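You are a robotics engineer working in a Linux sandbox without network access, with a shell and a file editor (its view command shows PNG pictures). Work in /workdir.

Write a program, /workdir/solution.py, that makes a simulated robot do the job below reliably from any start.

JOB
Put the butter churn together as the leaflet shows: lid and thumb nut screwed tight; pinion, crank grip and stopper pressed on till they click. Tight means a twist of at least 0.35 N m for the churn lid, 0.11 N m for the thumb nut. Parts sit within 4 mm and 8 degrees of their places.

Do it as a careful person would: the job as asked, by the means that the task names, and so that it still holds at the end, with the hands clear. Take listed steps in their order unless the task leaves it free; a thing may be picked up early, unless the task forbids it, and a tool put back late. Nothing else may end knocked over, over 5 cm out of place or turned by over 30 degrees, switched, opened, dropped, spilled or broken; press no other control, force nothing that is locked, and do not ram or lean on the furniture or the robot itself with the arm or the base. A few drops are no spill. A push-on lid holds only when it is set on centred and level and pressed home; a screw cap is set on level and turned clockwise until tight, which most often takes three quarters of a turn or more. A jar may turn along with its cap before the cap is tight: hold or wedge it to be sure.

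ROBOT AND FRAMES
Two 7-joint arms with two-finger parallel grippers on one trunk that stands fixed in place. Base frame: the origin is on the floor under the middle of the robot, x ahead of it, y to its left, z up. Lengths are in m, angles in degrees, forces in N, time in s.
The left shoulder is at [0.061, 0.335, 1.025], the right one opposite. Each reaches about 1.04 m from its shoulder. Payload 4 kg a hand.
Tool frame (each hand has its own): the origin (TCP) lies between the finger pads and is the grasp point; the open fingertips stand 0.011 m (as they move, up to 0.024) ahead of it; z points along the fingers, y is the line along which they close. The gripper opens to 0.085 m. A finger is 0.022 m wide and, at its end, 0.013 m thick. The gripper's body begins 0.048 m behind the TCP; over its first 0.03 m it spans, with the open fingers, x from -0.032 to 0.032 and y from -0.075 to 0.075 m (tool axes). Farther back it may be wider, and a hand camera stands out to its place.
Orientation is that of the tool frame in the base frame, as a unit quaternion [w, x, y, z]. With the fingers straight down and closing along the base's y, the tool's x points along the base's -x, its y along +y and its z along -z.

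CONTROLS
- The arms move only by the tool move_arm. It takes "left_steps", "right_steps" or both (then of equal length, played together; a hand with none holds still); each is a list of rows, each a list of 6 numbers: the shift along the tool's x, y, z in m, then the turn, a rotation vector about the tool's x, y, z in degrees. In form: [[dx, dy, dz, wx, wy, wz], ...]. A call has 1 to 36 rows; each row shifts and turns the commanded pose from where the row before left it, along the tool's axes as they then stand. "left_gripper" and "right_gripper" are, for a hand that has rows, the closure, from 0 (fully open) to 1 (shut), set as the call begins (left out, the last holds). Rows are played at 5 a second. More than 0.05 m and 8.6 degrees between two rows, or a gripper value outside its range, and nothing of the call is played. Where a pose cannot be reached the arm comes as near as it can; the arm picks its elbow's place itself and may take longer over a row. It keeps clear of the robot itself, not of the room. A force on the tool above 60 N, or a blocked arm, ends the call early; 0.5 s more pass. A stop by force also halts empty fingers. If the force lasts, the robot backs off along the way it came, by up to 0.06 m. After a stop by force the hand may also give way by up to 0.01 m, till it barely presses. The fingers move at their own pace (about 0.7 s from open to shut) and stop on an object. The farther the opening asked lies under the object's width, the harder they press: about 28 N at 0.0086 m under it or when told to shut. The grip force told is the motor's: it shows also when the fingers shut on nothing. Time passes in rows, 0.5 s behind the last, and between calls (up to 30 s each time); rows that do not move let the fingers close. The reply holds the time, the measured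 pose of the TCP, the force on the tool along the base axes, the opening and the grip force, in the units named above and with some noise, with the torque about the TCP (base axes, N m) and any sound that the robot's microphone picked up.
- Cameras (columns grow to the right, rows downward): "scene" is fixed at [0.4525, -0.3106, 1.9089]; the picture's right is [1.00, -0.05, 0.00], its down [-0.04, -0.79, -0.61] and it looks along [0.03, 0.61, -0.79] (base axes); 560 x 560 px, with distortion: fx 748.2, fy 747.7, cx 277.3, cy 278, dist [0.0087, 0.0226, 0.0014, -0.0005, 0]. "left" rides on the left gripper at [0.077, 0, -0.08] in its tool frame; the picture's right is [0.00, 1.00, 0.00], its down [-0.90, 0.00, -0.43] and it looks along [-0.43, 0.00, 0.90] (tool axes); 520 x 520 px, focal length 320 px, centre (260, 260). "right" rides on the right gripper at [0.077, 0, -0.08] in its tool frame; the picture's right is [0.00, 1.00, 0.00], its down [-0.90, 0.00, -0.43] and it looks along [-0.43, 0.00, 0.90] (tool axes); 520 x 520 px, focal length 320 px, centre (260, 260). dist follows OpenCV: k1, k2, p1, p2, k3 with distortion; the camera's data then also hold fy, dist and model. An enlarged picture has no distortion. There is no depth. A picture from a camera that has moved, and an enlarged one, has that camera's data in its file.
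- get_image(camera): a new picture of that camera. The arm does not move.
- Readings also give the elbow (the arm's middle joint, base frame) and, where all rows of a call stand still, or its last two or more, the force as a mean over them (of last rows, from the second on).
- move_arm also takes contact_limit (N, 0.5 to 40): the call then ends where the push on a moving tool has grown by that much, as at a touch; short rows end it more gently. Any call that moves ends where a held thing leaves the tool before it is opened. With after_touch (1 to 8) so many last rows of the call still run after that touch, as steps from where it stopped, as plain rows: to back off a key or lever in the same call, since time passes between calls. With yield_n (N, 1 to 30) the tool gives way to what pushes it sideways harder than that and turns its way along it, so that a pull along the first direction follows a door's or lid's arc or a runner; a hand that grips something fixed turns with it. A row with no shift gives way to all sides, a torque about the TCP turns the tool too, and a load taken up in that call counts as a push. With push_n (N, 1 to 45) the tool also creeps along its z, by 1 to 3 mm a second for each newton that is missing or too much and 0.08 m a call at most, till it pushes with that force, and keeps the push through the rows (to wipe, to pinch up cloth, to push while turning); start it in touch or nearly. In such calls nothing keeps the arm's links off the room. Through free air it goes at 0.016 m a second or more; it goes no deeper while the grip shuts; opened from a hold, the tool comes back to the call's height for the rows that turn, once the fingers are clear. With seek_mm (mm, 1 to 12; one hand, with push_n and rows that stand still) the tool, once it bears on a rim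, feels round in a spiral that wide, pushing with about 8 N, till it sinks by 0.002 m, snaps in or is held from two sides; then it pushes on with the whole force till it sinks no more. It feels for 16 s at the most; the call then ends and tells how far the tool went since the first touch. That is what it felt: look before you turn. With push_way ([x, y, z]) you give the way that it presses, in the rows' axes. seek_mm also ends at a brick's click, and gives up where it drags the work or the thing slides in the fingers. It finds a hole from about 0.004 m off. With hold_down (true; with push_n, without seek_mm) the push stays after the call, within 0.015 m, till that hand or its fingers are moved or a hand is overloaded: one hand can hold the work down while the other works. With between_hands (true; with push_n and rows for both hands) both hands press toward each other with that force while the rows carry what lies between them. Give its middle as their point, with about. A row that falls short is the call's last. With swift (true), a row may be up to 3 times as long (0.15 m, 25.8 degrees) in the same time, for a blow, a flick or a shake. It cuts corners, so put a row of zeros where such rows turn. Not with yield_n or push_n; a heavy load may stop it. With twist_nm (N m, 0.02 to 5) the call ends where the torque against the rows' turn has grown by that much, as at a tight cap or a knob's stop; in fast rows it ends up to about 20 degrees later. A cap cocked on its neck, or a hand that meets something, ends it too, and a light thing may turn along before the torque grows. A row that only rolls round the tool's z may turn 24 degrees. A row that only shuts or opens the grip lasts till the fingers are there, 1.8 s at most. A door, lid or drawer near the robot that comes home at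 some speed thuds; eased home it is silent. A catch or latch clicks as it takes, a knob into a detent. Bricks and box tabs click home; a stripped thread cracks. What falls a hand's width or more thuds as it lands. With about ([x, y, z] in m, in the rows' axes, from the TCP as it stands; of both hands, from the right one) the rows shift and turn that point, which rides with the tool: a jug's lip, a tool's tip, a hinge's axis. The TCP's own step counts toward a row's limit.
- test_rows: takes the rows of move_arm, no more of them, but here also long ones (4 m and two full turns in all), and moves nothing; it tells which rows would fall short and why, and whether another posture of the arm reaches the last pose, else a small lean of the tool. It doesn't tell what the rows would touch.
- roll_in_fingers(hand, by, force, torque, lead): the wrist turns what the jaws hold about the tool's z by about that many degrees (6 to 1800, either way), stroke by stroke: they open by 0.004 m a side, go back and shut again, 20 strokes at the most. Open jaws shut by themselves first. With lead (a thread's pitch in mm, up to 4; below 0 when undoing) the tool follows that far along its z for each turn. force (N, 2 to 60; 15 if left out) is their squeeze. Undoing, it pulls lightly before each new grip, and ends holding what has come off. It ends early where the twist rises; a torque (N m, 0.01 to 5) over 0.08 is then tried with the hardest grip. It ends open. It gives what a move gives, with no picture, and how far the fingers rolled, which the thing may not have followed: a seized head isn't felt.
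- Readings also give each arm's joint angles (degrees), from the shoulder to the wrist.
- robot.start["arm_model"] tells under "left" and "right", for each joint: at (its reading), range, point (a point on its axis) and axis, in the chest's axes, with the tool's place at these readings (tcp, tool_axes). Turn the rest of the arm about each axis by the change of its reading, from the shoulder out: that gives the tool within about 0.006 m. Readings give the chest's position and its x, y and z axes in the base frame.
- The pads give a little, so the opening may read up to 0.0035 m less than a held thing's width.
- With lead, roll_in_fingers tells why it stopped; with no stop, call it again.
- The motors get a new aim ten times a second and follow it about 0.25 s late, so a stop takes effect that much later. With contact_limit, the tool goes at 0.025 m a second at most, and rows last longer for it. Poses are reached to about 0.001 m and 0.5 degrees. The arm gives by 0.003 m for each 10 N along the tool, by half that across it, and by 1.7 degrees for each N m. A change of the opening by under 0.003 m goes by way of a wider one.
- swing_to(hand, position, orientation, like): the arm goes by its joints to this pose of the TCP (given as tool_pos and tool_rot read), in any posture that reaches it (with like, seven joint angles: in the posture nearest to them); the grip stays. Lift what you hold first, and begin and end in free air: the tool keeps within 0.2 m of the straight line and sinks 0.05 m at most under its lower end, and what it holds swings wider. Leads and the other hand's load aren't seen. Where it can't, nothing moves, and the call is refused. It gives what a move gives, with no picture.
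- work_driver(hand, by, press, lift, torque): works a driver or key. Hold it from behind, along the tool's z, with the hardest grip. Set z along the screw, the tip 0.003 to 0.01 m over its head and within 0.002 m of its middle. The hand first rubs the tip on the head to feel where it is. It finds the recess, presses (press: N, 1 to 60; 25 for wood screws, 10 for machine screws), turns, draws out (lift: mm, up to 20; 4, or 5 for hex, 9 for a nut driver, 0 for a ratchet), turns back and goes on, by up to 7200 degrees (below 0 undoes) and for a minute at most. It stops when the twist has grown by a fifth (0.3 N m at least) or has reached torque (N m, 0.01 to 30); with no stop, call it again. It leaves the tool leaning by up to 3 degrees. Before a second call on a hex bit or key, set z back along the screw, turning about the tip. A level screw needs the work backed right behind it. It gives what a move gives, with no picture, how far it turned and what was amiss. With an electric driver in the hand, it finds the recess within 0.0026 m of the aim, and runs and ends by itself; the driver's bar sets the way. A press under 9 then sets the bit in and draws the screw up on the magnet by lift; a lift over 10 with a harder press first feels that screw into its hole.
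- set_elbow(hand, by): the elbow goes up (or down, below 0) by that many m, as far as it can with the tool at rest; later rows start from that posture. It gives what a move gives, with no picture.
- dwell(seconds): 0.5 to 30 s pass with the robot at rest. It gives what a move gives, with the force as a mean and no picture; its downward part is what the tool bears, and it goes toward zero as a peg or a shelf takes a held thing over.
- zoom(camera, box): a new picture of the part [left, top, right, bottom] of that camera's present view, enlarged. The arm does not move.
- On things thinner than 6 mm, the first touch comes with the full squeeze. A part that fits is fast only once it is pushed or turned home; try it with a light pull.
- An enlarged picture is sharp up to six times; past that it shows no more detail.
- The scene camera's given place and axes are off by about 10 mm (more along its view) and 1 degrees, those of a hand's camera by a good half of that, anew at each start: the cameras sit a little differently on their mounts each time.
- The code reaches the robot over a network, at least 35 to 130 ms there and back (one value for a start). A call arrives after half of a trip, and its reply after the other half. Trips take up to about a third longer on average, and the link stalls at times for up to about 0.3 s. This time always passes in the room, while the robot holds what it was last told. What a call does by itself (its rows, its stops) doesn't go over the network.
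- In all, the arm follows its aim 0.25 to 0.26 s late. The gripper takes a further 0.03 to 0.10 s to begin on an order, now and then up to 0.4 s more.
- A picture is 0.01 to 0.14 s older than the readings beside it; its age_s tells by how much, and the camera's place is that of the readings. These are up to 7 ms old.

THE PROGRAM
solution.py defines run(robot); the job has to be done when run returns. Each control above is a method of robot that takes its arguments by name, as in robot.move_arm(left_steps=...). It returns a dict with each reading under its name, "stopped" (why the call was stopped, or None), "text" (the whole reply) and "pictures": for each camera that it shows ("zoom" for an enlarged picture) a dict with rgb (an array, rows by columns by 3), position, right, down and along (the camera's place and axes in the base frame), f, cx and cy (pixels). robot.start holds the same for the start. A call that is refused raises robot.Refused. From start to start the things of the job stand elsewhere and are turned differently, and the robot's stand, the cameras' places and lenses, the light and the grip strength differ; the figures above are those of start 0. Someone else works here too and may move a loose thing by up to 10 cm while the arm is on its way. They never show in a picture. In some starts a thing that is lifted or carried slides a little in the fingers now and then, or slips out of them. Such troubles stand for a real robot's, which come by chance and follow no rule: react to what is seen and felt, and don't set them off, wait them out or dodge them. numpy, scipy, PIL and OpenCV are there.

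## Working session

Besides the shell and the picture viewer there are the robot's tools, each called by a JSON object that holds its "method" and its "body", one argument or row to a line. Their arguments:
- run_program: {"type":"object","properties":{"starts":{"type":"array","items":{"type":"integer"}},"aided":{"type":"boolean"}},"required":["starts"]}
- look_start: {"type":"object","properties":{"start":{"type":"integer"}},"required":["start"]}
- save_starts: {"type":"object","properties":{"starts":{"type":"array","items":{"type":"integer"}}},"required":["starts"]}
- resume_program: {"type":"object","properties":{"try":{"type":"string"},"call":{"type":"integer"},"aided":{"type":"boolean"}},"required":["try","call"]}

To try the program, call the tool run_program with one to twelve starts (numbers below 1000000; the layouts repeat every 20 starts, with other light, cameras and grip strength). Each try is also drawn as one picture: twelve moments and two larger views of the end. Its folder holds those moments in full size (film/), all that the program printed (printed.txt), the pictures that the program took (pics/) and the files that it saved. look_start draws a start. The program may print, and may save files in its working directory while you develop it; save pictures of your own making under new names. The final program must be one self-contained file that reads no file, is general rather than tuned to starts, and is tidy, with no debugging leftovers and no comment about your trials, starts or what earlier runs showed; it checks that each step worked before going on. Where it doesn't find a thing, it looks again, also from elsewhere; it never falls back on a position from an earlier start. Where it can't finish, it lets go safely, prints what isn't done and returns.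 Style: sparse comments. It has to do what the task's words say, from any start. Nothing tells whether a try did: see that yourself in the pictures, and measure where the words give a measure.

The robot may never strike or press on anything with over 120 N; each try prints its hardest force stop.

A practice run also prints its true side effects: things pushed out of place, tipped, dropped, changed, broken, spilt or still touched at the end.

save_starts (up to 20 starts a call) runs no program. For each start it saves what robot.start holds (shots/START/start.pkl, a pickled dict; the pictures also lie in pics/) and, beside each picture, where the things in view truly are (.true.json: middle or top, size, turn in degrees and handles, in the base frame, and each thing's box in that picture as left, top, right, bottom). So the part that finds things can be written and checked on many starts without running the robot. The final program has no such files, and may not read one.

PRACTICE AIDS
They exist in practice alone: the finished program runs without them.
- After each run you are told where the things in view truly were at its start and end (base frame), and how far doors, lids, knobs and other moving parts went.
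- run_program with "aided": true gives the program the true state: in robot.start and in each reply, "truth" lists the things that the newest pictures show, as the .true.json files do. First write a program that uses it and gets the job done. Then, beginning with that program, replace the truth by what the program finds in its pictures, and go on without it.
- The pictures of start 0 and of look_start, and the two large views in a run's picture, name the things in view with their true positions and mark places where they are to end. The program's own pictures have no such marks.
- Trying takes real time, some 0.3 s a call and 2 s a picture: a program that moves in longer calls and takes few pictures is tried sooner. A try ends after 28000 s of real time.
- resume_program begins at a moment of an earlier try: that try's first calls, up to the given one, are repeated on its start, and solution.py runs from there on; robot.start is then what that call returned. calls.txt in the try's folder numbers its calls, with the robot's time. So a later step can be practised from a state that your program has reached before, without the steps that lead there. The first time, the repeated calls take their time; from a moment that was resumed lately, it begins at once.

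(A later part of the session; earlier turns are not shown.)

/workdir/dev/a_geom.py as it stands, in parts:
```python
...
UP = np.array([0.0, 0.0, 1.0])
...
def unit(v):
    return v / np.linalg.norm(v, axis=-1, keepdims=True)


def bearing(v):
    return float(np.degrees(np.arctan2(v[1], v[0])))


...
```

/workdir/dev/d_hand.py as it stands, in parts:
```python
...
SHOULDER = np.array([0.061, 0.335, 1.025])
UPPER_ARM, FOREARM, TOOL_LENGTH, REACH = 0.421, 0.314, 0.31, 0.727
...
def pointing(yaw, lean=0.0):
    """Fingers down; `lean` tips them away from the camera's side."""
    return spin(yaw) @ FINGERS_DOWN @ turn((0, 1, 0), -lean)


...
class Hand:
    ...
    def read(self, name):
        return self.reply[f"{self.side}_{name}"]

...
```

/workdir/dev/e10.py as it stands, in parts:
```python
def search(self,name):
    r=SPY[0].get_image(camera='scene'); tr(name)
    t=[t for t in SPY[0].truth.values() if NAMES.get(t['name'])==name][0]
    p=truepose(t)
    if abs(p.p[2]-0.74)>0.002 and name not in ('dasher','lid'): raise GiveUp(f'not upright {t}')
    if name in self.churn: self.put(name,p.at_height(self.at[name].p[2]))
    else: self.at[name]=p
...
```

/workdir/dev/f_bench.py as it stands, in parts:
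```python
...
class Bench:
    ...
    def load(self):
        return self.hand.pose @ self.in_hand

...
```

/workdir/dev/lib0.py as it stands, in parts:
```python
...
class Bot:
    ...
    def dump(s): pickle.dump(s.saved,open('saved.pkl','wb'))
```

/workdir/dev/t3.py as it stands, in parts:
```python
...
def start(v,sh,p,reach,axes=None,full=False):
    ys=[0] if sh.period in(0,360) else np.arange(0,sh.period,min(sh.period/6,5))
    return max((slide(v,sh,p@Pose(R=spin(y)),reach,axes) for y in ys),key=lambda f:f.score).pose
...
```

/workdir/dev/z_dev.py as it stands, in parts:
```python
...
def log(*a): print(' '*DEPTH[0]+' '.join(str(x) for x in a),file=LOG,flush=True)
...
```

```bash
cd /workdir; cat dev/a_geom.py; cat dev/mk.py; cat dev/z_dev.py; cat dev/e0.py; cat dev/e13.py; cat dev/sum.py
```

```text
"""Puts the butter churn together with the left hand, in the leaflet's order."""
from functools import lru_cache

import cv2
import numpy as np
from scipy.optimize import least_squares
from scipy.spatial.transform import Rotation

MM = 0.001
UP = np.array([0.0, 0.0, 1.0])


# ---------------------------------------------------------------- geometry

def turn(axis, degrees):
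    return Rotation.from_rotvec(np.asarray(axis, float) * degrees, degrees=True).as_matrix()


def spin(degrees):
    return turn(UP, degrees)


def wrap(angle, period=360.0):
    return (angle + period / 2) % period - period / 2


def unit(v):
    return v / np.linalg.norm(v, axis=-1, keepdims=True)


def bearing(v):
    return float(np.degrees(np.arctan2(v[1], v[0])))


def angle_between(a, b):
    return float(np.degrees(np.arccos(np.clip(unit(a) @ unit(b), -1, 1))))


def hinge_between(a, b):
    """The axis about which direction `a` turns toward `b`."""
    across = np.cross(a, b)
    return unit(across) if np.linalg.norm(across) > 1e-6 else np.array([1.0, 0, 0])


class Pose:
    def __init__(self, p=(0, 0, 0), R=None):
        self.p = np.array(p, float)
        self.R = np.eye(3) if R is None else np.array(R, float)

    def __matmul__(self, other):
        return Pose(self.p + self.R @ other.p, self.R @ other.R)

    def __call__(self, points):
        return np.asarray(points) @ self.R.T + self.p

    def inv(self):
        return Pose(-self.R.T @ self.p, self.R.T)

    def shifted(self, d):
        return Pose(self.p + d, self.R)

    def raised(self, dz):
        return self.shifted(UP * dz)

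    def at_height(self, z):
        return self.raised(z - self.p[2])

    def turned(self, R, pivot):
        return Pose(pivot + R @ (self.p - pivot), R @ self.R)

    @property
    def axis(self):
        return self.R[:, 2]

    @property
    def yaw(self):
        return bearing(self.R[:, 0])

    @property
    def tilt(self):
        return angle_between(self.axis, UP)


def small_move(v):
    return Pose(v[:3], Rotation.from_rotvec(v[3:]).as_matrix())


#!/usr/bin/env python3
# mk.py main.py [state.json]  -> solution.py ; mk.py final
import sys,os
os.chdir('/workdir/dev')
src=''.join(open(f).read() for f in ['a_geom.py','b_shapes.py','b2_parts.py','c_vision.py','c2_search.py','d_hand.py','f_bench.py','g_job.py'] if os.path.exists(f))
if sys.argv[1]!='final':
    src+=open('z_dev.py').read()
    if len(sys.argv)>2: src+='STATE=json.loads(%r)\n'%open(os.path.join('/workdir',sys.argv[2])).read(); import json; print('call',json.load(open(os.path.join('/workdir',sys.argv[2])))['n'])
    src+=open(sys.argv[1]).read()
open('/workdir/solution.py','w').write(src.rstrip()+'\n'); compile(src,'s','exec')
# dev hooks
import sys, pickle, json, time, traceback, functools
np.set_printoptions(precision=4, suppress=True, linewidth=200)
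NAMES={'stopper':'stopper','drive gear':'gear','pinion gear':'pinion','shaft bush':'bush','churn jar':'jar','churn crank':'crank','thumb nut':'nut','crank grip':'grip','churn lid':'lid','churn dasher':'dasher','dasher block':'block'}
LOG=open('log.txt','w'); DEPTH=[0]; SPY=[None]; SNAP=[]
def log(*a): print(' '*DEPTH[0]+' '.join(str(x) for x in a),file=LOG,flush=True)
def ps(p): return f'({p.p[0]*1e3:.1f},{p.p[1]*1e3:.1f},{p.p[2]*1e3:.1f} yaw {p.yaw:.1f} tilt {p.tilt:.1f})'
def fmt(v):
    if isinstance(v,Pose): return ps(v)
    if isinstance(v,Fit): return f'Fit{ps(v.pose)} s={v.score:.2f}'
    if isinstance(v,(float,np.floating)): return f'{v:.4f}'
    if isinstance(v,(tuple,list)): return '['+','.join(fmt(x) for x in v[:6])+']'
    if isinstance(v,(str,int,bool,np.bool_,type(None))) or isinstance(v,np.ndarray) and v.size<8: return str(v)
    return type(v).__name__
def truepose(t):
    n=NAMES[t['name']]; R=spin(t['yaw']); p=np.array([*t['centre'][:2],t['foot_top_z'][0]])
    if n=='crank': p-=R[:,0]*.030
    if n=='jar': p+=R[:,0]*.0265
    return Pose(p,R)
class Spy:
    def __init__(s,r,n=0):
        s.r=r; s.start=r.start; s.last=r.start; s.Refused=r.Refused; s.n=n; s.truth={}; s.upd(r.start); SPY[0]=s
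    def upd(s,r):
        for t in r.get('truth') or []: s.truth[t['name']]=t
    def __getattr__(s,k):
        def f(**a):
            s.n+=1
            r=s.last=getattr(s.r,k)(**a); s.upd(r)
            args={x:(len(y) if 'steps' in x else round(y,3) if isinstance(y,float) else y) for x,y in a.items() if x!='push_way'}
            if 'left_tool_pos' in r:
                w,x,y,z=r['left_tool_rot']; p=Pose(r['left_tool_pos'],Rotation.from_quat([x,y,z,w]).as_matrix()@FINGERS_DOWN)
                extra=[l for l in r['text'].split('\n') if not l.startswith(('t:','left_','right_','chest','left joints allow','right joints allow','stops so far','hardest'))]
                log(f"#{s.n} t{r['t']} {k}",str(args).replace("'",'').replace('left_',''),ps(p),'F',r['left_ft_force'],'Tz',r['left_wrist_torque'][2],'w',r['left_opening'],'q7',r['left_joint angles'][6],'el',np.round(r['left_elbow'],2).tolist(),*[e[:400] for e in extra])
            return r
        return f
def trace(cls,*names):
    for n in names:
        def mk(f,n):
            @functools.wraps(f)
            def g(self,*a,**k):
                log('>',n,*[fmt(x) for x in a if not isinstance(x,View)]); DEPTH[0]+=1
                try: r=f(self,*a,**k)
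                except Exception as e: DEPTH[0]-=1; log('!',n,repr(e)); raise
                DEPTH[0]-=1
                if r is not None: log('<',n,fmt(r),('in_hand '+ps(Pose(R=FINGERS_DOWN)@self.in_hand) if n=='check_grip' else ''))
                return r
            return g
        if hasattr(cls,n): setattr(cls,n,mk(getattr(cls,n),n))
_look=Hand.look
def look(self,*a,**k):
    v=_look(self,*a,**k); v.n=SPY[0].n; v.opening=self.opening; return v
Hand.look=look
_refine=refine
def refine(views,shape,pose,*a,**k):
    f=_refine(views,shape,pose,*a,**k)
    name=[n for n in SHAPES if SHAPES[n] is shape]
    for v in views:
        SNAP.append(dict(n=getattr(v,'n',0),name=name[0] if name else '?',guess=(pose.p,pose.R),pose=(f.pose.p,f.pose.R),cam=(v.pose.p,v.pose.R),score=f.score,opening=getattr(v,'opening',0),U=[m[0].project(f.pose(m[1])).astype('f2') for m in f.matches if m[0] is v]))
    return f
def finish(): pickle.dump(SNAP,open('snap.pkl','wb'))
def tr(*names):
    for t in SPY[0].truth.values():
        if NAMES.get(t['name']) in names: log('TRUTH',t['name'],t['centre'],t['yaw'],'tilt',t.get('tilt'),t['foot_top_z'])
_locate=locate
def locate(view,shape,*a,**k):
    f=_locate(view,shape,*a,**k)
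    if sys._getframe(1).f_code.co_name not in ('<genexpr>','calibrate'): log('locate',([n for n in SHAPES if SHAPES[n] is shape]+['tip'])[0],fmt(f))
    return f
_scan=Bench.scan
def scan(self,*a):
    r=[e for e in _scan(self,*a) if e[0]>0.25]; log('scan',*[f'{n}:{s:.2f}@{p(SHAPES[n].middle)[0]*1e3:.0f},{p(SHAPES[n].middle)[1]*1e3:.0f},t{p.tilt:.0f}#{v.n}' for s,n,p,v in r if s>0.25]); return r
Bench.scan=scan
def after(name,g):
    f=getattr(Job,name)
    def h(self,*a,**k):
        try: return f(self,*a,**k)
        finally: g(self,*a)
    setattr(Job,name,h)
def report(job,*names):
    for n in names:
        if n in job.at: log('AT',n,ps(job.at[n]),'mid',job.middle(n))
        tr(n)
def cal(job):
    json.dump(dict(mount=[job.hand.mount.p.tolist(),job.hand.mount.R.tolist()]),open('state_cal.json','w')); log('table',job.table)
    T={NAMES[k]:truepose(t) for k,t in SPY[0].truth.items() if k in NAMES}
    log('SURVEY',*[f'{n}:{np.linalg.norm(p.p-T[n].p)*1e3:.1f}'+(f'/{wrap(p.yaw-T[n].yaw):.0f}' if SHAPES[n].period==360 else '') for n,p in job.at.items() if n in T])
after('sight',report); after('search',lambda j,*n: len(n)==1 and report(j,*n)); after('calibrate',cal); after('fasten',lambda j,n: tr(n,'jar',*['crank']*(n in('nut','grip'))))
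after('check_grip',lambda j: j.held and log('grip',j.held,f's={j.grip_score:.2f} skew {j.skew:.1f}',ps(Pose(R=FINGERS_DOWN)@j.in_hand),j.well_held()))
trace(Job,'pick','set_on','fasten','put_down','find','search','slide_on','shaft_tip','withdraw','square_crank')
_advance=Job.advance
def advance(self,name):
    try: _advance(self,name)
    except Exception as e: EVENTS.append(f'{name}@{SPY[0].n}:{type(e).__name__[0]} {str(e)[:28]}'); raise
Job.advance=advance; EVENTS=[]
_run=run
def run(robot):
    robot=Spy(robot)
    try: _run(robot)
    except Exception: traceback.print_exc(); log(traceback.format_exc())
    finally: finish(); print(*EVENTS,sep='; '); log('EVENTS',*EVENTS); import resource; log('RES',resource.getrusage(0).ru_maxrss//1000,'MB',round(time.process_time()),'s')
# stress: lay each part down, then recover it
def assemble(self):
    Hand(self.robot, "right").go(PARKED)
    self.persist(self.look_round, lambda: self.surveyed)
    rng=np.random.default_rng(int(abs(self.hand.pose.p[0])*1e5))
    for name in ORDER[::-1]:
        n0=SPY[0].n; log('=====',name)
        def step():
            try:
                if name not in self.at: self.find(name)
                elif not self.held: self.pick(name)
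                else: self.put_down()
            except Exception as e: EVENTS.append(f'{name}@{SPY[0].n}:{type(e).__name__[0]} {str(e)[:22]}'); raise
        ok=lambda: self.held and self.well_held() and self.reaches(self.places(name) if name in('dasher','lid') else [(0,Pose((.55,.48,.92),spin(a))) for a in range(0,360,20)],self.in_hand)
        try:
            self.persist(step,ok)
            spot=self.free_spots()[0][1]
            for _ in range(50):
                tool=Pose((*spot[:2],self.table+(.13 if name in('dasher','lid') else .075)),pointing(rng.uniform(-120,20))@turn((1,0,0) if name=='crank' else (0,1,0),rng.choice([-1,1])*(60 if name in('gear','lid','crank') else 40)))
                if self.merit(tool,.05,self.obstacles())>5: break
            else: log('no drop pose'); self.put_down(); continue
            self.travel(tool); self.release(0.03); self.forget(name); self.hand.play([STILL]*5)
            n0=SPY[0].n; self.find(name); t=self.at[name].tilt
            self.persist(step,ok)
            EVENTS.append(f'{name} OK t{t:.0f} {SPY[0].n-n0}'); self.put_down()
        except (GiveUp,Trouble) as e:
            EVENTS.append(f'{name} FAIL@{SPY[0].n} {e}')
            if self.held: self.hand.set_fingers(.085); self.lose()
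    tr(*ORDER)
Job.assemble=assemble
#!/usr/bin/env python3
import sys,glob,re
for d in sorted(glob.glob('/workdir/runs/'+sys.argv[1]+'*')):
    L=open(d+'/log.txt').read(); print(d.split('/')[-1],*re.findall(r'RES .*',L),'pops',L.count('heard: pop'),'seeks',L.count('seek_mm'),'thuds',L.count('thud'),'putdown',L.count('> put_down'),'skews',[x for x in re.findall(r'grip (\w+) s=(\S+) skew (\S+)',L) if float(x[2])>3 or float(x[1])<.5][:8])
```

```bash
cd /workdir; dev/mk.py final; wc solution.py
```

```text
 1589  9011 74722 solution.py
```

{"method": "run_program", "body": {
  "starts": [38,42,44,47,49]
}}

```text
start 38: the program ran to its end; ended at 598 s after 287 calls; force stops 0; side effects: none; picture: runs/029_start38/film.png
truly, at the start (base frame, m): churn jar middle [0.548, 0.502, 0.802], turned -38.0 degrees; churn dasher middle [0.384, 0.6, 0.829], turned 65.0 degrees; shaft bush middle [0.407, 0.444, 0.75], turned 12.0 degrees; drive gear middle [0.226, 0.617, 0.752], turned 68.0 degrees; churn crank middle [0.483, 0.377, 0.756], turned -32.0 degrees; churn lid middle [0.699, 0.403, 0.782], turned -30.0 degrees; pinion gear middle [0.302, 0.521, 0.75], turned 12.0 degrees; thumb nut middle [0.664, 0.303, 0.751], turned 52.0 degrees; crank grip middle [0.574, 0.263, 0.762], turned 67.0 degrees; stopper middle [0.41, 0.691, 0.754], turned 70.0 degrees; dasher block middle [0.384, 0.6, 0.754], turned 65.0 degrees
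truly, at the end (base frame, m): churn jar middle [0.556, 0.506, 0.802], turned -47.0 degrees; churn dasher middle [0.574, 0.486, 0.828], turned 34.0 degrees; shaft bush middle [0.574, 0.486, 0.883], turned -1.0 degrees; drive gear middle [0.6, 0.462, 0.906], turned 19.0 degrees; churn crank middle [0.622, 0.44, 0.934], turned -46.0 degrees; churn lid middle [0.574, 0.486, 0.896], turned -43.0 degrees; pinion gear middle [0.574, 0.486, 0.904], turned -43.0 degrees; thumb nut middle [0.6, 0.462, 0.942], turned -66.0 degrees; crank grip middle [0.643, 0.418, 0.951], turned 82.0 degrees; stopper middle [0.549, 0.509, 0.885], turned 15.0 degrees; dasher block middle [0.384, 0.6, 0.754], turned 65.0 degrees
The churn is put together.

start 42: the program ran to its end; ended at 590 s after 270 calls; force stops 0; side effects: none; picture: runs/029_start42/film.png
truly, at the start (base frame, m): churn jar middle [0.533, 0.497, 0.802], turned -62.0 degrees; churn dasher middle [0.475, 0.668, 0.829], turned 35.0 degrees; shaft bush middle [0.375, 0.423, 0.75], turned 69.0 degrees; drive gear middle [0.305, 0.639, 0.752], turned 49.0 degrees; churn crank middle [0.527, 0.314, 0.756], turned -18.0 degrees; churn lid middle [0.735, 0.368, 0.782], turned -18.0 degrees; pinion gear middle [0.352, 0.524, 0.75], turned 44.0 degrees; thumb nut middle [0.601, 0.357, 0.751], turned 57.0 degrees; crank grip middle [0.585, 0.256, 0.762], turned 69.0 degrees; stopper middle [0.275, 0.698, 0.754], turned 52.0 degrees; dasher block middle [0.475, 0.668, 0.754], turned 35.0 degrees
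truly, at the end (base frame, m): churn jar middle [0.533, 0.494, 0.802], turned -66.0 degrees; churn dasher middle [0.545, 0.47, 0.828], turned 5.0 degrees; shaft bush middle [0.544, 0.47, 0.883], turned 47.0 degrees; drive gear middle [0.56, 0.438, 0.906], turned -16.0 degrees; churn crank middle [0.574, 0.41, 0.934], turned -65.0 degrees; churn lid middle [0.544, 0.47, 0.896], turned -63.0 degrees; pinion gear middle [0.545, 0.47, 0.904], turned 13.0 degrees; thumb nut middle [0.561, 0.438, 0.942], turned 145.0 degrees; crank grip middle [0.586, 0.383, 0.951], turned 85.0 degrees; stopper middle [0.529, 0.501, 0.885], turned -32.0 degrees
The churn is put together.

start 44: the program ran to its end; ended at 677 s after 322 calls; force stops 0; side effects: none; picture: runs/029_start44/film.png
truly, at the start (base frame, m): churn jar middle [0.562, 0.542, 0.802], turned -17.0 degrees; churn dasher middle [0.425, 0.644, 0.829], turned 74.0 degrees; shaft bush middle [0.358, 0.429, 0.75], turned 74.0 degrees; drive gear middle [0.299, 0.68, 0.752], turned 55.0 degrees; churn crank middle [0.561, 0.274, 0.756], turned 3.0 degrees; churn lid middle [0.681, 0.406, 0.782], turned -34.0 degrees; pinion gear middle [0.429, 0.482, 0.75], turned 82.0 degrees; thumb nut middle [0.734, 0.306, 0.751], turned 8.0 degrees; crank grip middle [0.66, 0.157, 0.762], turned 79.0 degrees; stopper middle [0.327, 0.612, 0.754], turned 32.0 degrees; dasher block middle [0.425, 0.644, 0.754], turned 74.0 degrees
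truly, at the end (base frame, m): churn jar middle [0.57, 0.54, 0.802], turned -17.0 degrees; churn dasher middle [0.596, 0.532, 0.828], turned 54.0 degrees; shaft bush middle [0.596, 0.532, 0.883], turned 71.0 degrees; drive gear middle [0.63, 0.52, 0.906], turned 17.0 degrees; churn crank middle [0.658, 0.51, 0.934], turned -18.0 degrees; churn lid middle [0.596, 0.532, 0.896], turned -20.0 degrees; pinion gear middle [0.596, 0.532, 0.904], turned 83.0 degrees; thumb nut middle [0.63, 0.52, 0.942], turned -89.0 degrees; crank grip middle [0.687, 0.501, 0.951], turned 145.0 degrees; stopper middle [0.564, 0.543, 0.885], turned 3.0 degrees; dasher block middle [0.425, 0.644, 0.754], turned 74.0 degrees
The churn is put together.

start 47: the program ran to its end; ended at 777 s after 389 calls; force stops 0; side effects: none; picture: runs/029_start47/film.png
truly, at the start (base frame, m): churn jar middle [0.54, 0.548, 0.802], turned -22.0 degrees; churn dasher middle [0.459, 0.704, 0.829], turned 24.0 degrees; shaft bush middle [0.462, 0.422, 0.75], turned 14.0 degrees; drive gear middle [0.26, 0.608, 0.752], turned 49.0 degrees; churn crank middle [0.549, 0.286, 0.756], turned -43.0 degrees; churn lid middle [0.713, 0.402, 0.782], turned -20.0 degrees; pinion gear middle [0.298, 0.48, 0.75], turned 33.0 degrees; thumb nut middle [0.624, 0.327, 0.751], turned 79.0 degrees; crank grip middle [0.81, 0.301, 0.762], turned 76.0 degrees; stopper middle [0.358, 0.729, 0.754], turned 54.0 degrees; dasher block middle [0.459, 0.704, 0.754], turned 24.0 degrees; churn leaflet middle [0.756, 0.718, 0.873], turned -29.0 degrees
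truly, at the end (base frame, m): churn jar middle [0.548, 0.549, 0.802], turned -29.0 degrees; churn dasher middle [0.572, 0.536, 0.828], turned -2.0 degrees; shaft bush middle [0.572, 0.536, 0.883], turned 14.0 degrees; drive gear middle [0.601, 0.515, 0.906], turned 19.0 degrees; churn crank middle [0.625, 0.496, 0.934], turned -39.0 degrees; churn lid middle [0.572, 0.536, 0.896], turned -35.0 degrees; pinion gear middle [0.572, 0.536, 0.904], turned 20.0 degrees; thumb nut middle [0.601, 0.515, 0.942], turned -24.0 degrees; crank grip middle [0.649, 0.477, 0.951], turned 59.0 degrees; stopper middle [0.544, 0.556, 0.885], turned -10.0 degrees
The churn is put together.

start 49: the program ran to its end; ended at 700 s after 345 calls; force stops 0; side effects: none; picture: runs/029_start49/film.png
truly, at the start (base frame, m): churn jar middle [0.566, 0.522, 0.802], turned -57.0 degrees; churn dasher middle [0.426, 0.667, 0.829], turned 71.0 degrees; shaft bush middle [0.413, 0.554, 0.75], turned 51.0 degrees; drive gear middle [0.271, 0.625, 0.752], turned 43.0 degrees; churn crank middle [0.475, 0.358, 0.756], turned -34.0 degrees; churn lid middle [0.694, 0.343, 0.782], turned -5.0 degrees; pinion gear middle [0.416, 0.497, 0.75], turned 29.0 degrees; thumb nut middle [0.587, 0.222, 0.751], turned 35.0 degrees; crank grip middle [0.823, 0.304, 0.762], turned 22.0 degrees; stopper middle [0.39, 0.785, 0.754], turned 9.0 degrees; dasher block middle [0.426, 0.667, 0.754], turned 71.0 degrees; churn leaflet middle [0.719, 0.768, 0.873], turned -30.0 degrees
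truly, at the end (base frame, m): churn jar middle [0.58, 0.53, 0.802], turned -67.0 degrees; churn dasher middle [0.59, 0.505, 0.828], turned 13.0 degrees; shaft bush middle [0.59, 0.506, 0.883], turned 19.0 degrees; drive gear middle [0.605, 0.473, 0.906], turned -14.0 degrees; churn crank middle [0.618, 0.446, 0.934], turned -64.0 degrees; churn lid middle [0.59, 0.506, 0.896], turned -65.0 degrees; pinion gear middle [0.59, 0.505, 0.904], turned -51.0 degrees; thumb nut middle [0.605, 0.473, 0.942], turned -72.0 degrees; crank grip middle [0.632, 0.418, 0.951], turned 21.0 degrees; stopper middle [0.576, 0.537, 0.885], turned -65.0 degrees; dasher block middle [0.426, 0.668, 0.754], turned 71.0 degrees
The churn is put together.
```

View /workdir/runs/029_start47/film.png

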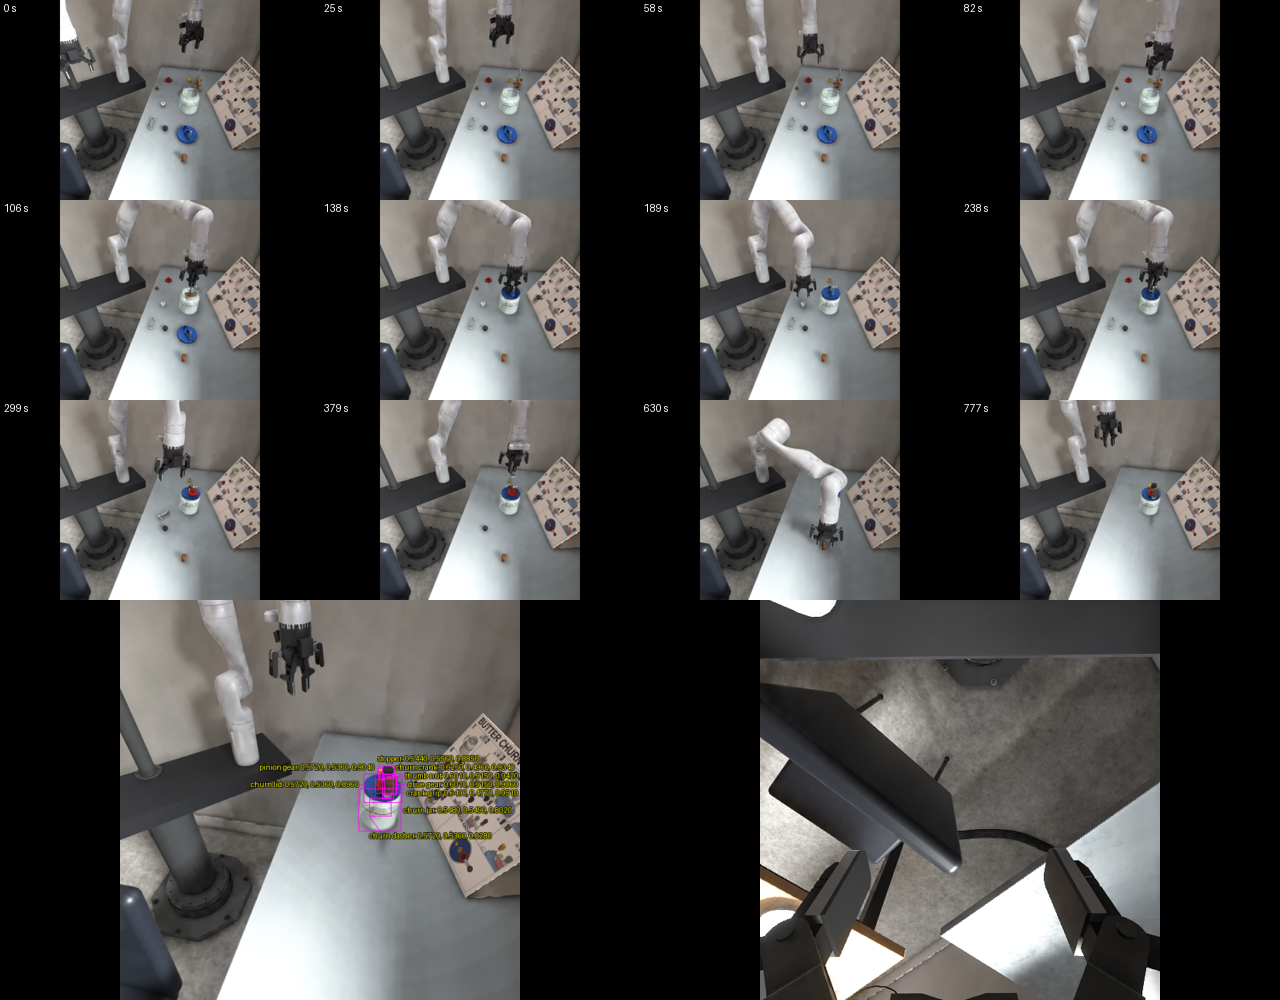

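```bash
cd /workdir; cp solution.py dev/final_029.py; ls runs/029_start47 runs/029_start47/film; cat dev/cl.sh dev/bl.sh dev/ed.py; cat dev/t16.py; cat dev/off.py
```

```text
runs/029_start47:
calls.txt
film
film.png
pics
printed.txt
solution.py

runs/029_start47/film:
00_0s.png
01_25s.png
02_58s.png
03_82s.png
04_106s.png
05_138s.png
06_189s.png
07_238s.png
08_299s.png
09_379s.png
10_630s.png
11_777s.png
#!/bin/bash
# cl.sh RUN firstcall lastcall [width]
awk -v a=$2 -v b=$3 '{ if (match($0,/#[0-9]+ t/)) n=substr($0,RSTART+1,RLENGTH-3)+0; if (n>=a && n<=b) print }' /workdir/runs/$1/log.txt | sed 's/ el \[[^]]*\]//; s/move_arm //; s/ q7 [-0-9.]*//; s/the force on the tool changed by as much as was asked.*/TOUCH/; s/(left hand)//; s/steps: //; s/contact_limit/cl/; s/{hand: left, by: 1800, force: 20, torque: 0.07, lead: 1.25}//' | cut -c1-${4:-170}
#!/bin/bash
# bl.sh RUN a b : only picks, grips and put-downs
/workdir/dev/cl.sh $1 $2 $3 220 | grep "AT \|TRUTH\|grip \w* s=\|^ *!\|gripper: 1.0\|cl: 3\|stopped in row [0-9]* *: [^T]\|reach" | sed 's/ mid .*//; s/ Tz [-0-9.]*//; s/ F \[[^]]*\]//; s/ t[0-9.]* {/ {/' | cut -c1-${4:-130}
def sub(path, old, new):
    path='/workdir/dev/'+path
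    s=open(path).read(); assert s.count(old)==1,(path,old[:70],s.count(old)); open(path,'w').write(s.replace(old,new))
def between(path, a, b, new):
    path='/workdir/dev/'+path
    s=open(path).read(); i=s.index(a); j=s.index(b,i) if b else len(s); open(path,'w').write(s[:i]+new+s[j:])
exec(open('/workdir/dev/off.py').read())
# offline check of planners on a true layout
T=json.load(open('/workdir/shots/%s/pics/000_scene.true.json'%sys.argv[1])); T=T if isinstance(T,list) else T['things']
class R: start=dict(left_tool_pos=[.4,.5,1.1],left_tool_rot=[0,0,1,0],left_opening=0.085); Refused=KeyError
j=Job(R); j.at={NAMES[t['name']]:truepose(t) for t in T if t['name'] in NAMES}; j.first_places=[j.middle(n) for n in j.at]
def setpose(t,w):
    x,y,z,q=Rotation.from_matrix(t.R).as_quat(); j.hand.reply=dict(left_tool_pos=t.p,left_tool_rot=[q,x,y,z],left_opening=w); j.hand.aim=t
for n in ORDER:
    part=PARTS[n]; p0=j.at[n]; out=[]
    for R0 in [np.eye(3)]+part.rests:
        for yaw in (0,90,180,270) if R0[2,2]<.99 and R0[2,2]>-.99 else (0,):
            j.at[n]=p0 if R0[2,2]>.99 else resting(n,spin(yaw)@R0,np.array([.42,.47,0]) if n in('dasher','lid') else p0(SHAPES[n].middle),.74); s=f'{j.at[n].tilt:.0f}/{yaw}:'
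            t0=time.time()
            for k in range(4):
                up=j.at[n].tilt<30; w=part.width if up else part.waist_width
                try:
                    g,=j.choose((j.upright_grasps if up else j.fallen_grasps)(n),w+.022,j.obstacles(n))
                    setpose(g,w); j.held=n; j.in_hand=g.inv()@j.at[n]; j.grip_score=.7
                    s+=f' L{180-g.tilt:.0f}s{j.skew:.0f}'
                    if j.well_held(): s+='OK'; break
                    t,pl=j.choose(j.places_on_table(),w+.02,j.obstacles()); j.route(t.raised(.04),None)
                    s+=f'>t{pl.tilt:.0f}L{180-t.tilt:.0f}d{(pl(SHAPES[n].skin)[:,2].min()-.74)*1e3:.0f}'
                    Rr=np.eye(3) if pl.tilt<part.rights+1 else pl.R if pl.tilt>170 else spin(bearing(pl.axis))@part.rests[0]
                    j.at[n]=resting(n,Rr,pl(SHAPES[n].middle),.74)
                except GiveUp as e: s+=' X'; break
                finally: j.held=None
            out.append(s+f' ({time.time()-t0:.0f}s)')
    j.at[n]=p0; print(n,' | '.join(out))
import pickle,sys,time,os,glob,json
for f in ['a_geom','b_shapes','b2_parts','c_vision','c2_search','d_hand','f_bench','g_job']:
    if os.path.exists(f'/workdir/dev/{f}.py'): exec(compile(open(f'/workdir/dev/{f}.py').read(),f,'exec'))
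np.set_printoptions(precision=4, suppress=True, linewidth=160)
NAMES={'stopper':'stopper','drive gear':'gear','pinion gear':'pinion','shaft bush':'bush','churn jar':'jar','churn crank':'crank','thumb nut':'nut','crank grip':'grip','churn lid':'lid','churn dasher':'dasher','dasher block':'block'}
def ps(p): return f'({p.p[0]*1e3:.1f},{p.p[1]*1e3:.1f},{p.p[2]*1e3:.1f} yaw {p.yaw:.1f} tilt {p.tilt:.1f})'
def draw(view,items,k=1,text=''):
    im=cv2.resize((np.exp(view.tone)-25).clip(0,255)[:,:,::-1].astype('uint8'),None,fx=k,fy=k).copy()
    for shape,pose in items:
        P,U,N=view.outline(shape,pose,edge_gap(shape))
        for u in U: cv2.circle(im,tuple(((u+.5)*k-.5).round().astype(int)),1,(0,255,0),-1)
    cv2.putText(im,text,(5,22),0,0.7,(0,0,255),2)
    return im
def sheet(ims,path='/workdir/v/a.png',cols=4,size=None):
    ims=[cv2.resize(i,(size,size),interpolation=cv2.INTER_AREA) if size else i for i in ims]
    while len(ims)%cols: ims.append(ims[0]*0)
    cv2.imwrite(path,np.vstack([np.hstack(ims[i:i+cols]) for i in range(0,len(ims),cols)]))
def truepose(t):
    n=NAMES[t['name']]; R=spin(t['yaw']); p=np.array([*t['centre'][:2],t['foot_top_z'][0]])
    if n=='crank': p-=R[:,0]*.030
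    if n=='jar': p+=R[:,0]*.0265
    return Pose(p,R)
class Run:
    def __init__(s,tag):
        s.dir=glob.glob('/workdir/runs/'+tag+'*')[0]; s.S=pickle.load(open(s.dir+'/snap.pkl','rb'))
        files=sorted(glob.glob(s.dir+'/pics/*_zoom.png'),key=lambda f:int(f.split('/')[-1].split('_')[0]))
        ns=[int(l.split()[0]) for l in open(s.dir+'/calls.txt') if l.split()[-1]=='zoom']
        s.F=dict(zip(ns[::-1],files[::-1]))
        c=glob.glob(s.dir+'/state_cal.json'); s.mount=Pose(*json.load(open(c[0]))['mount']) if c else Pose()
    def fits(s,name):
        last={}
        for x in s.S:
            if x['name']==name and (x['n'] not in last or x['score']>last[x['n']]['score']-0.05): last[x['n']]=x
        return last
    def view(s,n,opening=None):
        d=json.load(open(s.F[n][:-3]+'json')); d['rgb']=cv2.imread(s.F[n])[:,:,::-1]
        v=View(d,s.mount); v.tool=v.told@CAMERA.inv(); v.n=n
        o=[x['opening'] for x in s.S if x['n']==n]
        v.screen([(finger_shape(opening or (o[0] if o else 0.085)),v.tool)])
        return v
def survey(tag):
    d=glob.glob('/workdir/runs/'+tag+'*')[0]
    return pickle.load(open(d+'/saved.pkl','rb')), pickle.load(open(d+'/mount.pkl','rb'))
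def data(tag):
    d=glob.glob('/workdir/runs/'+tag+'*')[0]; D=pickle.load(open(d+'/data.pkl','rb'))
    mount=Pose(*json.load(open(d+'/state_cal.json'))['mount'])
    return D,mount
def dview(p,mount=None):
    v=View({**p,'rgb':cv2.imdecode(p['rgb'],1)},mount); v.tool=v.told@CAMERA.inv(); v.screen([(finger_shape(0.085),v.tool)]); return v
```

```bash
cd /workdir; ls runs | tail -14; for d in runs/028*; do echo $d; grep -h EVENTS $d/log.txt | cut -c1-900; done; grep -n "leant" runs/028*/log.txt | cut -c1-330
```

```text
027_start14
027_start15
027_start16
027_start18
027_start19
028_start20
028_start21
028_start23
028_start25
029_start38
029_start42
029_start44
029_start47
029_start49
runs/028_start20
EVENTS stopper OK t90 27 grip@149:T the fingers met someth grip@154:T the fingers met someth grip@159:T the fingers met someth grip@164:T the fingers met someth grip@169:T the fingers met someth grip@174:T the fingers met someth grip@179:T the fingers met someth grip@184:T the fingers met someth grip@189:T the fingers met someth grip@194:T the fingers met someth grip FAIL@194 the fingers met something nut OK t0 13 crank@246:T the fingers missed it crank@255:T the fingers met someth crank@260:T the fingers met someth crank@265:T the fingers met someth crank@270:T the fingers met someth crank@275:T the fingers met someth crank@280:T the fingers met someth crank@285:T the fingers met someth crank@290:T the fingers met someth crank@295:T the fingers met someth crank FAIL@295 the fingers met something gear OK t0 25 pinion@357:T the fingers met someth pinion OK t91 31 bush OK t65 28 lid OK t0 
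runs/028_start21
EVENTS stopper OK t90 37 grip FAIL@365 it cannot be grasped squarely nut FAIL@612 it cannot be grasped squarely crank@615:T it is not where it was crank OK t0 14 gear OK t0 26 pinion OK t0 36 bush OK t180 54 lid OK t0 12 dasher OK t79 21
runs/028_start23
EVENTS stopper@66:T it is not where it was stopper OK t90 43 grip OK t84 22 nut OK t180 41 crank OK t0 14 gear OK t0 19 pinion OK t90 36 bush OK t180 44 lid OK t0 14 dasher FAIL@700 it cannot be grasped squarely
runs/028_start25
EVENTS stopper FAIL@319 it cannot be grasped squarely grip@341:T stopped in row 31 (lef grip OK t84 22 nut@382:T stopped in row 5 (left nut@395:T out of reach nut OK t180 36 nut FAIL@403 out of reach crank@406:T out of reach crank@449:T the fingers missed it crank@476:T out of reach crank OK t90 169 gear OK t0 13 pinion@651:T it does not stay in pl pinion@660:T it does not stay in pl pinion@669:T it does not stay in pl pinion@678:T it does not stay in pl pinion@683:T stopped in row 13 (lef pinion@691:T it does not stay in pl pinion@700:T it does not stay in pl pinion@702:T stopped in row 6 (left pinion@710:T it does not stay in pl pinion@719:T it does not stay in pl pinion FAIL@719 it does not stay in place bush@772:T the fingers met someth bush@793:T stopped in row 25 (lef bush OK t64 76 lid OK t0 13 dasher OK t102 57
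runs/028_start25/log.txt:354: #341 t604.6 move_arm {steps: 33} (493.9,404.1,852.3 yaw -35.1 tilt 46.5) F [1.1, -0.8, 2.6] Tz -0.01 w 0.0256 q7 -82.0 el [0.12, 0.66, 1.27] the left upper arm leant on something, up to 59 N stopped in row 31 (left hand): the arm was blocked (upper arm on something outside); the commanded pose is no
runs/028_start25/log.txt:357: #342 t608.0 move_arm {steps: 8} (574.5,346.2,825.3 yaw -29.3 tilt 42.0) F [1.2, -0.3, -0.2] Tz -0.01 w 0.0256 q7 -89.5 el [0.24, 0.61, 1.28] the left upper arm leant on something, up to 38 N
runs/028_start25/log.txt:411: #382 t697.5 move_arm {steps: 5, gripper: 0.415} (468.3,417.7,817.1 yaw -32.2 tilt 38.9) F [0.0, 0.1, -0.6] Tz 0.03 w 0.0501 q7 -50.5 el [0.12, 0.66, 1.27] the left upper arm leant on something, up to 68 N stopped in row 5 (left hand): the arm was blocked (upper arm on something outside); the command
runs/028_start25/log.txt:800: #683 t1652.1 move_arm {steps: 29, gripper: 0.521} (408.7,578.5,960.7 yaw 170.5 tilt 29.4) F [0.5, -0.3, 0.1] Tz -0.02 w 0.0401 q7 37.2 el [-0.0, 0.53, 1.39] the left upper arm leant on something, up to 70 N stopped in row 13 (left hand): the arm was blocked; the commanded pose is now the measured on
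runs/028_start25/log.txt:831: #702 t1722.7 move_arm {steps: 22, gripper: 0.521} (417.8,547.9,922.7 yaw -172.1 tilt 31.8) F [0.1, 0.0, -0.5] Tz 0.03 w 0.0401 q7 -30.3 el [0.01, 0.54, 1.38] the left upper arm leant on something, up to 24 N stopped in row 6 (left hand): the arm was blocked (upper arm on something outside); the comm
runs/028_start25/log.txt:930: #793 t1935.9 move_arm {steps: 25} (436.5,466.2,819.8 yaw -31.8 tilt 37.6) F [1.9, -1.1, 2.1] Tz 0.04 w 0.0268 q7 -78.6 el [0.09, 0.64, 1.31] the left upper arm leant on something, up to 64 N stopped in row 25 (left hand): the arm was blocked (upper arm on something outside); the commanded pose is no
runs/028_start25/log.txt:933: #794 t1939.3 move_arm {steps: 7} (454.7,405.3,807.3 yaw -30.1 tilt 37.9) F [-0.4, 0.0, -0.3] Tz 0.01 w 0.0268 q7 -82.1 el [0.14, 0.65, 1.28] the left upper arm leant on something, up to 16 N
runs/028_start25/log.txt:937: #797 t1944.9 move_arm {steps: 5} (422.1,420.3,818.7 yaw -30.6 tilt 38.0) F [0.4, 0.0, 0.3] Tz -0.02 w 0.0469 q7 -79.8 el [0.1, 0.65, 1.3] the left upper arm leant on something, up to 44 N
runs/028_start25/log.txt:938: #798 t1945.9 move_arm {steps: 2} (422.2,420.5,818.7 yaw -30.6 tilt 38.0) F [-0.8, 0.3, 1.3] Tz 0.02 w 0.0469 q7 -79.8 el [0.1, 0.65, 1.3] the left upper arm leant on something, up to 37 N
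runs/028_start25/log.txt:939: #799 t1948.4 move_arm {steps: 9, gripper: 0.426} (463.0,406.6,837.4 yaw -29.5 tilt 0.2) F [0.5, -0.5, -0.1] Tz 0.01 w 0.0489 q7 -133.0 el [0.27, 0.36, 1.39] the left upper arm leant on something, up to 36 N
```

```bash
cd /workdir; python3 - <<'E'
import pickle,numpy as np
np.set_printoptions(precision=3,suppress=True)
s=pickle.load(open('shots/0/start.pkl','rb'))
m=s['arm_model']['left']
print(m if not isinstance(m,dict) else {k:v for k,v in m.items()})
E
cat dev/c2_search.py
```

```text
{'at': [10.67, 15.37, 49.65, 80.66, -11.68, 89.28, -141.89], 'range': [[-175.0, 175.0], [-126.0, 126.0], [-175.0, 175.0], [2.0, 145.0], [-175.0, 175.0], [-117.0, 117.0], [-175.0, 175.0]], 'point': [[0.06, 0.33, -0.1284], [0.061, 0.3353, 0.0], [0.117, 0.3312, 0.2029], [0.1756, 0.316, 0.4044], [0.3435, 0.4397, 0.4005], [0.4269, 0.5049, 0.3991], [0.427, 0.5047, 0.2317]], 'axis': [[0.0, 0.0, -1.0], [0.1851, 0.9827, 0.0], [0.2605, -0.0491, 0.9642], [-0.6023, 0.7723, 0.202], [0.7869, 0.617, -0.0128], [-0.617, 0.7869, -0.0004], [0.0001, -0.0005, -1.0]], 'slides': [False, False, False, False, False, False, False], 'tcp': [0.427, 0.5046, 0.0896], 'tool_axes': [[-1.0, 0.0002, -0.0001], [0.0002, 1.0, -0.0005], [0.0001, -0.0005, -1.0]]}
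# ------------------------------------------------------------------ search

ON_TABLE, ROUGHLY = (3, 3, 0.05, 0, 0, 6), (4, 4, 2, 1, 1, 8)


def disc(radius):
    return cv2.getStructuringElement(cv2.MORPH_ELLIPSE, (2 * int(radius) + 1,) * 2)


def tint(tone):
    """Red against green, yellow against blue, and brightness."""
    return tone @ np.array([[1, 0.5, 1 / 3], [-1, 0.5, 1 / 3], [0, -1, 1 / 3]], np.float32)


def bare_table(view, slope, scale):
    """Masks of the large, plain, grey parts of a wide picture and of what the largest of them spans."""
    hue = tint(view.tone)[..., :2]
    plain = (slope < max(0.016, 3 * np.median(slope))) & (view.silhouette(view.screens[:1]) == 0)
    plain &= np.linalg.norm(hue - np.median(hue[plain & (view.tone.mean(axis=2) > 4.5)], axis=0), axis=2) < 0.1
    plain = cv2.morphologyEx(plain.astype(np.uint8), cv2.MORPH_OPEN, disc(0.005 * scale))
    _, labels, stats, _ = cv2.connectedComponentsWithStats(plain, connectivity=4)
    areas = np.append(0, stats[1:, cv2.CC_STAT_AREA])
    hull = cv2.convexHull(cv2.findNonZero(np.uint8(labels == areas.argmax())))
    return areas[labels] > 0.008 * scale ** 2, cv2.fillConvexPoly(0 * plain, hull, 1) > 0


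def cores(mask, spacing):
    """The middles and radii of a mask's round patches, largest first; in pixels."""
    depth = cv2.GaussianBlur(cv2.distanceTransform(np.uint8(mask), cv2.DIST_L2, 5), (0, 0), 1)
    peaks = np.argwhere((depth == cv2.dilate(depth, disc(spacing))) & (depth > 3))
    return sorted(((peak[::-1], depth[tuple(peak)]) for peak in peaks), key=lambda core: -core[1])


def blobs(view, table, known):
    """Places and radii of whatever stands on the bare table, or at its edge, and is not among the `known`."""
    scale = view.f / (view.pose.p[2] - table)
    slope = np.hypot(*view.gradients()).max(axis=2)
    bare, spanned = bare_table(view, slope, scale)
    taken = cv2.dilate(view.silhouette(known + view.screens[:1]), disc(0.004 * scale)) > 0
    ground, ring = np.float32(bare + 0.5 * taken), np.array([spin(a)[:2, 0] for a in range(0, 360, 10)])
    found = []
    for mask in (~bare & ~taken & spanned, ~bare & ~taken):
        for u, pixels in cores(mask, 0.008 * scale):
            radius = pixels / view.scale(view.on_plane(u, table))
            point = view.on_plane(u, table + 0.55 * radius)
            sharp = view.sample(slope, u + ring[:, None] * np.arange(pixels + 1)[:, None]).max(axis=1)
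            if (0.007 < radius < 0.09 and 0.2 < np.linalg.norm(point - SHOULDER) < 1.0
                    and view.sample(ground, u + ring * (1.5 * pixels + 5)).mean() > 0.3
                    and np.percentile(sharp, 75) > 0.035
                    and all(np.linalg.norm(point - other) > 1.2 * size or radius > 1.2 * size for other, size in found)):
                found.append((point, radius))
    return found


def leanings(pose, *angles):
    return [pose] + [pose.turned(turn(spin(b)[:, 0], a), pose.p) for a in angles for b in range(0, 360, 30)]


def spins(shape, pose, swing, blur):
    """The pose turned about the upright through its middle, by up to `swing` degrees either way."""
    period = shape.period if abs(pose.axis[2]) > 0.99 else 360
    if period == 0:
        return [pose]
    step = min(max(np.degrees(3 * blur / shape.reach), 2), period / 4)
    count = int(min(swing, period / 2) / step)
    return [pose.turned(spin(k * step), pose(shape.middle)) for k in range(-count, count + 1)]


def locate(view, shape, guesses, reach, freedom, swing=0):
    """The best fit within `reach` (m, sideways) and `swing` (degrees) of any of the guesses."""
    blur = np.clip(reach / 16, 0.5 * MM, max(MM, shape.reach / 30))
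    starts = [slide(view, shape, pose, reach, blur=blur) for guess in guesses
              for pose in spins(shape, guess, swing, blur)]
    starts.sort(key=lambda start: -start.score)
    widths = np.array([1.5, 1, 0.7, 0.4, 0.3]) * np.linspace(max(1, 1.3 * blur / MM), 1, 5)
    return best(refine([view], shape, start.pose, freedom, widths=widths) for start in starts[:4])


def resting(name, R, point, floor):
    """The thing with its middle over `point`, turned by R and lying on `floor`; the dasher stands in its block."""
    shape = SHAPES[name]
    lift = BLOCK_FOOT * (name == "dasher") if R[2, 2] > 0.999 else -(shape.skin @ R[2]).min()
    return Pose((*(point - R @ shape.middle)[:2], floor + lift), R)


def identify(view, name, point, floor, fallen, freedom, doubt=0.0):
    """The best fit of a thing that rests near `point`, upright or, if it may have `fallen`, in any way."""
    shape, upright = SHAPES[name], resting(name, np.eye(3), point, floor)
    ways = [(leanings(upright, 3.2), ROUGHLY) if fallen and name == "dasher" else ([upright], freedom)]
    ways += [([resting(name, R, point, floor)], ROUGHLY) for R in (PARTS[name].rests if fallen else ())]
    reach = max(0.004 + 0.6 * shape.reach, doubt)
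    return best(locate(view, shape, guesses, reach, play, 180) for guesses, play in ways)


def shows_hue(view, name):
    """Whether any patch of the picture has about the thing's hue."""
    _, least, most = LOOKS[name]
    hue = tint(view.tone[::4, ::4])[..., :2]
    hue -= np.median(hue, axis=(0, 1))
    return (np.abs(hue - np.clip(hue, least[:2], most[:2])).max(axis=2) < 0.06).mean() > 0.004


def colour_of(view, name, pose):
    """The thing's tint, and the tone of its darker reds, against what lies round it."""
    scale = view.scale(pose.p)
    inside = cv2.distanceTransform(view.silhouette([(SHAPES[name], pose)]), cv2.DIST_L2, 3) > MM * scale
    around = ~inside & (cv2.distanceTransform(np.uint8(~inside), cv2.DIST_L2, 3) < 0.015 * scale)
    if not (inside.any() and around.any()):
        return np.zeros(4)
    tone, ground = view.tone[inside], np.median(view.tone[around], axis=0)
    return np.append(np.median(tint(tone), axis=0) - tint(ground), np.percentile(tone[:, 0], 10) - ground[0])


def likeness(view, name, fit):
    """The fit's score, less what is wrong with its colour and what is hidden of it."""
    shape, (_, least, most) = SHAPES[name], LOOKS[name]
    colour = colour_of(view, name, fit.pose)
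    edges, _ = shape.edges(fit.pose.inv()(view.pose.p), 2 * edge_gap(shape))
    hidden = 1 - view.sees(fit.pose(edges)).mean()
    return fit.score - np.abs(colour - np.clip(colour, least, most)) @ [1.5, 1.5, 0.5, 0.7] - 0.7 * hidden


def solve_mount(sights, mount):
    """The camera's mounting error and the table's height, from fits of still things in many pictures."""
    names = sorted({name for name, _ in sights})
    places = [np.median([fit.pose.p for n, fit in sights if n == name], axis=0) for name in names]

    def misfit(x):
        out = []
        for name, fit in sights:
            view, P, U, N, weight = fit.matches[0]
            view.pose = view.told @ mount @ small_move(x[:6])
            k = 7 + 2 * names.index(name)
            pose = Pose((*x[k:k + 2], x[6]), fit.pose.R)
            out.append(((view.project(pose(P)) - U) * N).sum(axis=1) * weight / view.scale(pose.p))
        return np.concatenate(out) / (0.2 * MM)

    x = np.concatenate([np.zeros(6), [np.median([p[2] for p in places])], *(p[:2] for p in places)])
    for loss in ("soft_l1", "cauchy"):
        x = least_squares(misfit, x, loss=loss, x_scale=1e-3, max_nfev=40).x
    misfit(x)
    return mount @ small_move(x[:6]), x[6], {name: x[7 + 2 * k:9 + 2 * k] for k, name in enumerate(names)}
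```

```bash
cd /workdir; cat > dev/t24.py <<'E'
exec(open('/workdir/dev/off.py').read())
import re
rows=[]
for f in sorted(glob.glob('/workdir/runs/02[4-8]*/log.txt')):
    for l in open(f):
        m=re.search(r'#(\d+) t\S+ (\w+) .*\(([-\d.]+),([-\d.]+),([-\d.]+) yaw ([-\d.]+) tilt ([-\d.]+)\) F.* q7 ([-\d.]+) el \[([^\]]*)\]',l)
        if not m: continue
        p=np.array([float(m[i]) for i in (3,4,5)])/1e3; yaw,tilt=float(m[6]),float(m[7]); el=np.array(eval(m[9]))
        c=[pointing(yaw,s*tilt) for s in(1,-1)]
        e=[abs(np.linalg.norm(p-TOOL_LENGTH*R[:,2]-el)-FOREARM) for R in c]
        R=c[int(np.argmin(e))]; w=p-TOOL_LENGTH*R[:,2]-SHOULDER
        if min(e)>.02: continue
        a=unit(w); up=unit(UP-a*a[2]); side=np.cross(up,a); d=el-SHOULDER
        rows.append((f.split('/')[-2],int(m[1]),np.hypot(*w[:2]),w[2],bearing(w),np.degrees(np.arctan2(d@side,d@up)),el[1]-el[0],tilt,float(m[8]),'leant' in l))
pickle.dump(rows,open('/tmp/el.pkl','wb'))
im=np.full((600,1500,3),255,'uint8')
for r in rows:
    col=(0,0,255) if r[9] else (255,0,0) if r[0][:3]=='028' else (0,160,0)
    cv2.circle(im,(int(r[2]*700),int(300-r[5]*2.5)),3 if r[9] else 1,col,-1)
    cv2.circle(im,(500+int(r[2]*700),int(500-r[6]*700)),3 if r[9] else 1,col,-1)
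    cv2.circle(im,(1200+int(r[4]*3),int(500-r[6]*700)),3 if r[9] else 1,col,-1)
for k in range(8):
    for x0 in(0,500): cv2.line(im,(x0+k*70,0),(x0+k*70,600),(220,220,220))
    cv2.line(im,(500,500-k*70),(1500,500-k*70),(220,220,220))
for k in range(-4,5): cv2.line(im,(0,300-k*75),(490,300-k*75),(220,220,220)); cv2.line(im,(1200+k*60,0),(1200+k*60,600),(220,220,220))
cv2.imwrite('/workdir/v/a.png',im)
for r in rows:
    if r[9]: print(r[:2],np.round(r[2:9],2))
print(max(r[6] for r in rows if r[0][:3]!='028'))
E
python3 dev/t24.py
```

```text
('028_start25', 341) [  0.32   0.04  38.56  45.79   0.54  46.5  -82.  ]
('028_start25', 342) [  0.35   0.03  18.72  41.24   0.37  42.   -89.5 ]
('028_start25', 382) [  0.31   0.03  37.54  45.62   0.54  38.9  -50.5 ]
('028_start25', 683) [ 0.33  0.21 53.66 33.68  0.53 29.4  37.2 ]
('028_start25', 702) [  0.27   0.16  44.32  35.96   0.53  31.8  -30.3 ]
('028_start25', 793) [  0.32   0.04  47.07  36.53   0.55  37.6  -78.6 ]
('028_start25', 794) [  0.28   0.03  35.91  42.2    0.51  37.9  -82.1 ]
('028_start25', 797) [  0.27   0.04  42.83  40.64   0.55  38.   -79.8 ]
('028_start25', 798) [  0.27   0.04  42.85  40.63   0.55  38.   -79.8 ]
('028_start25', 799) [   0.41    0.12   10.     -2.31    0.09    0.2  -133.  ]
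0.35
```

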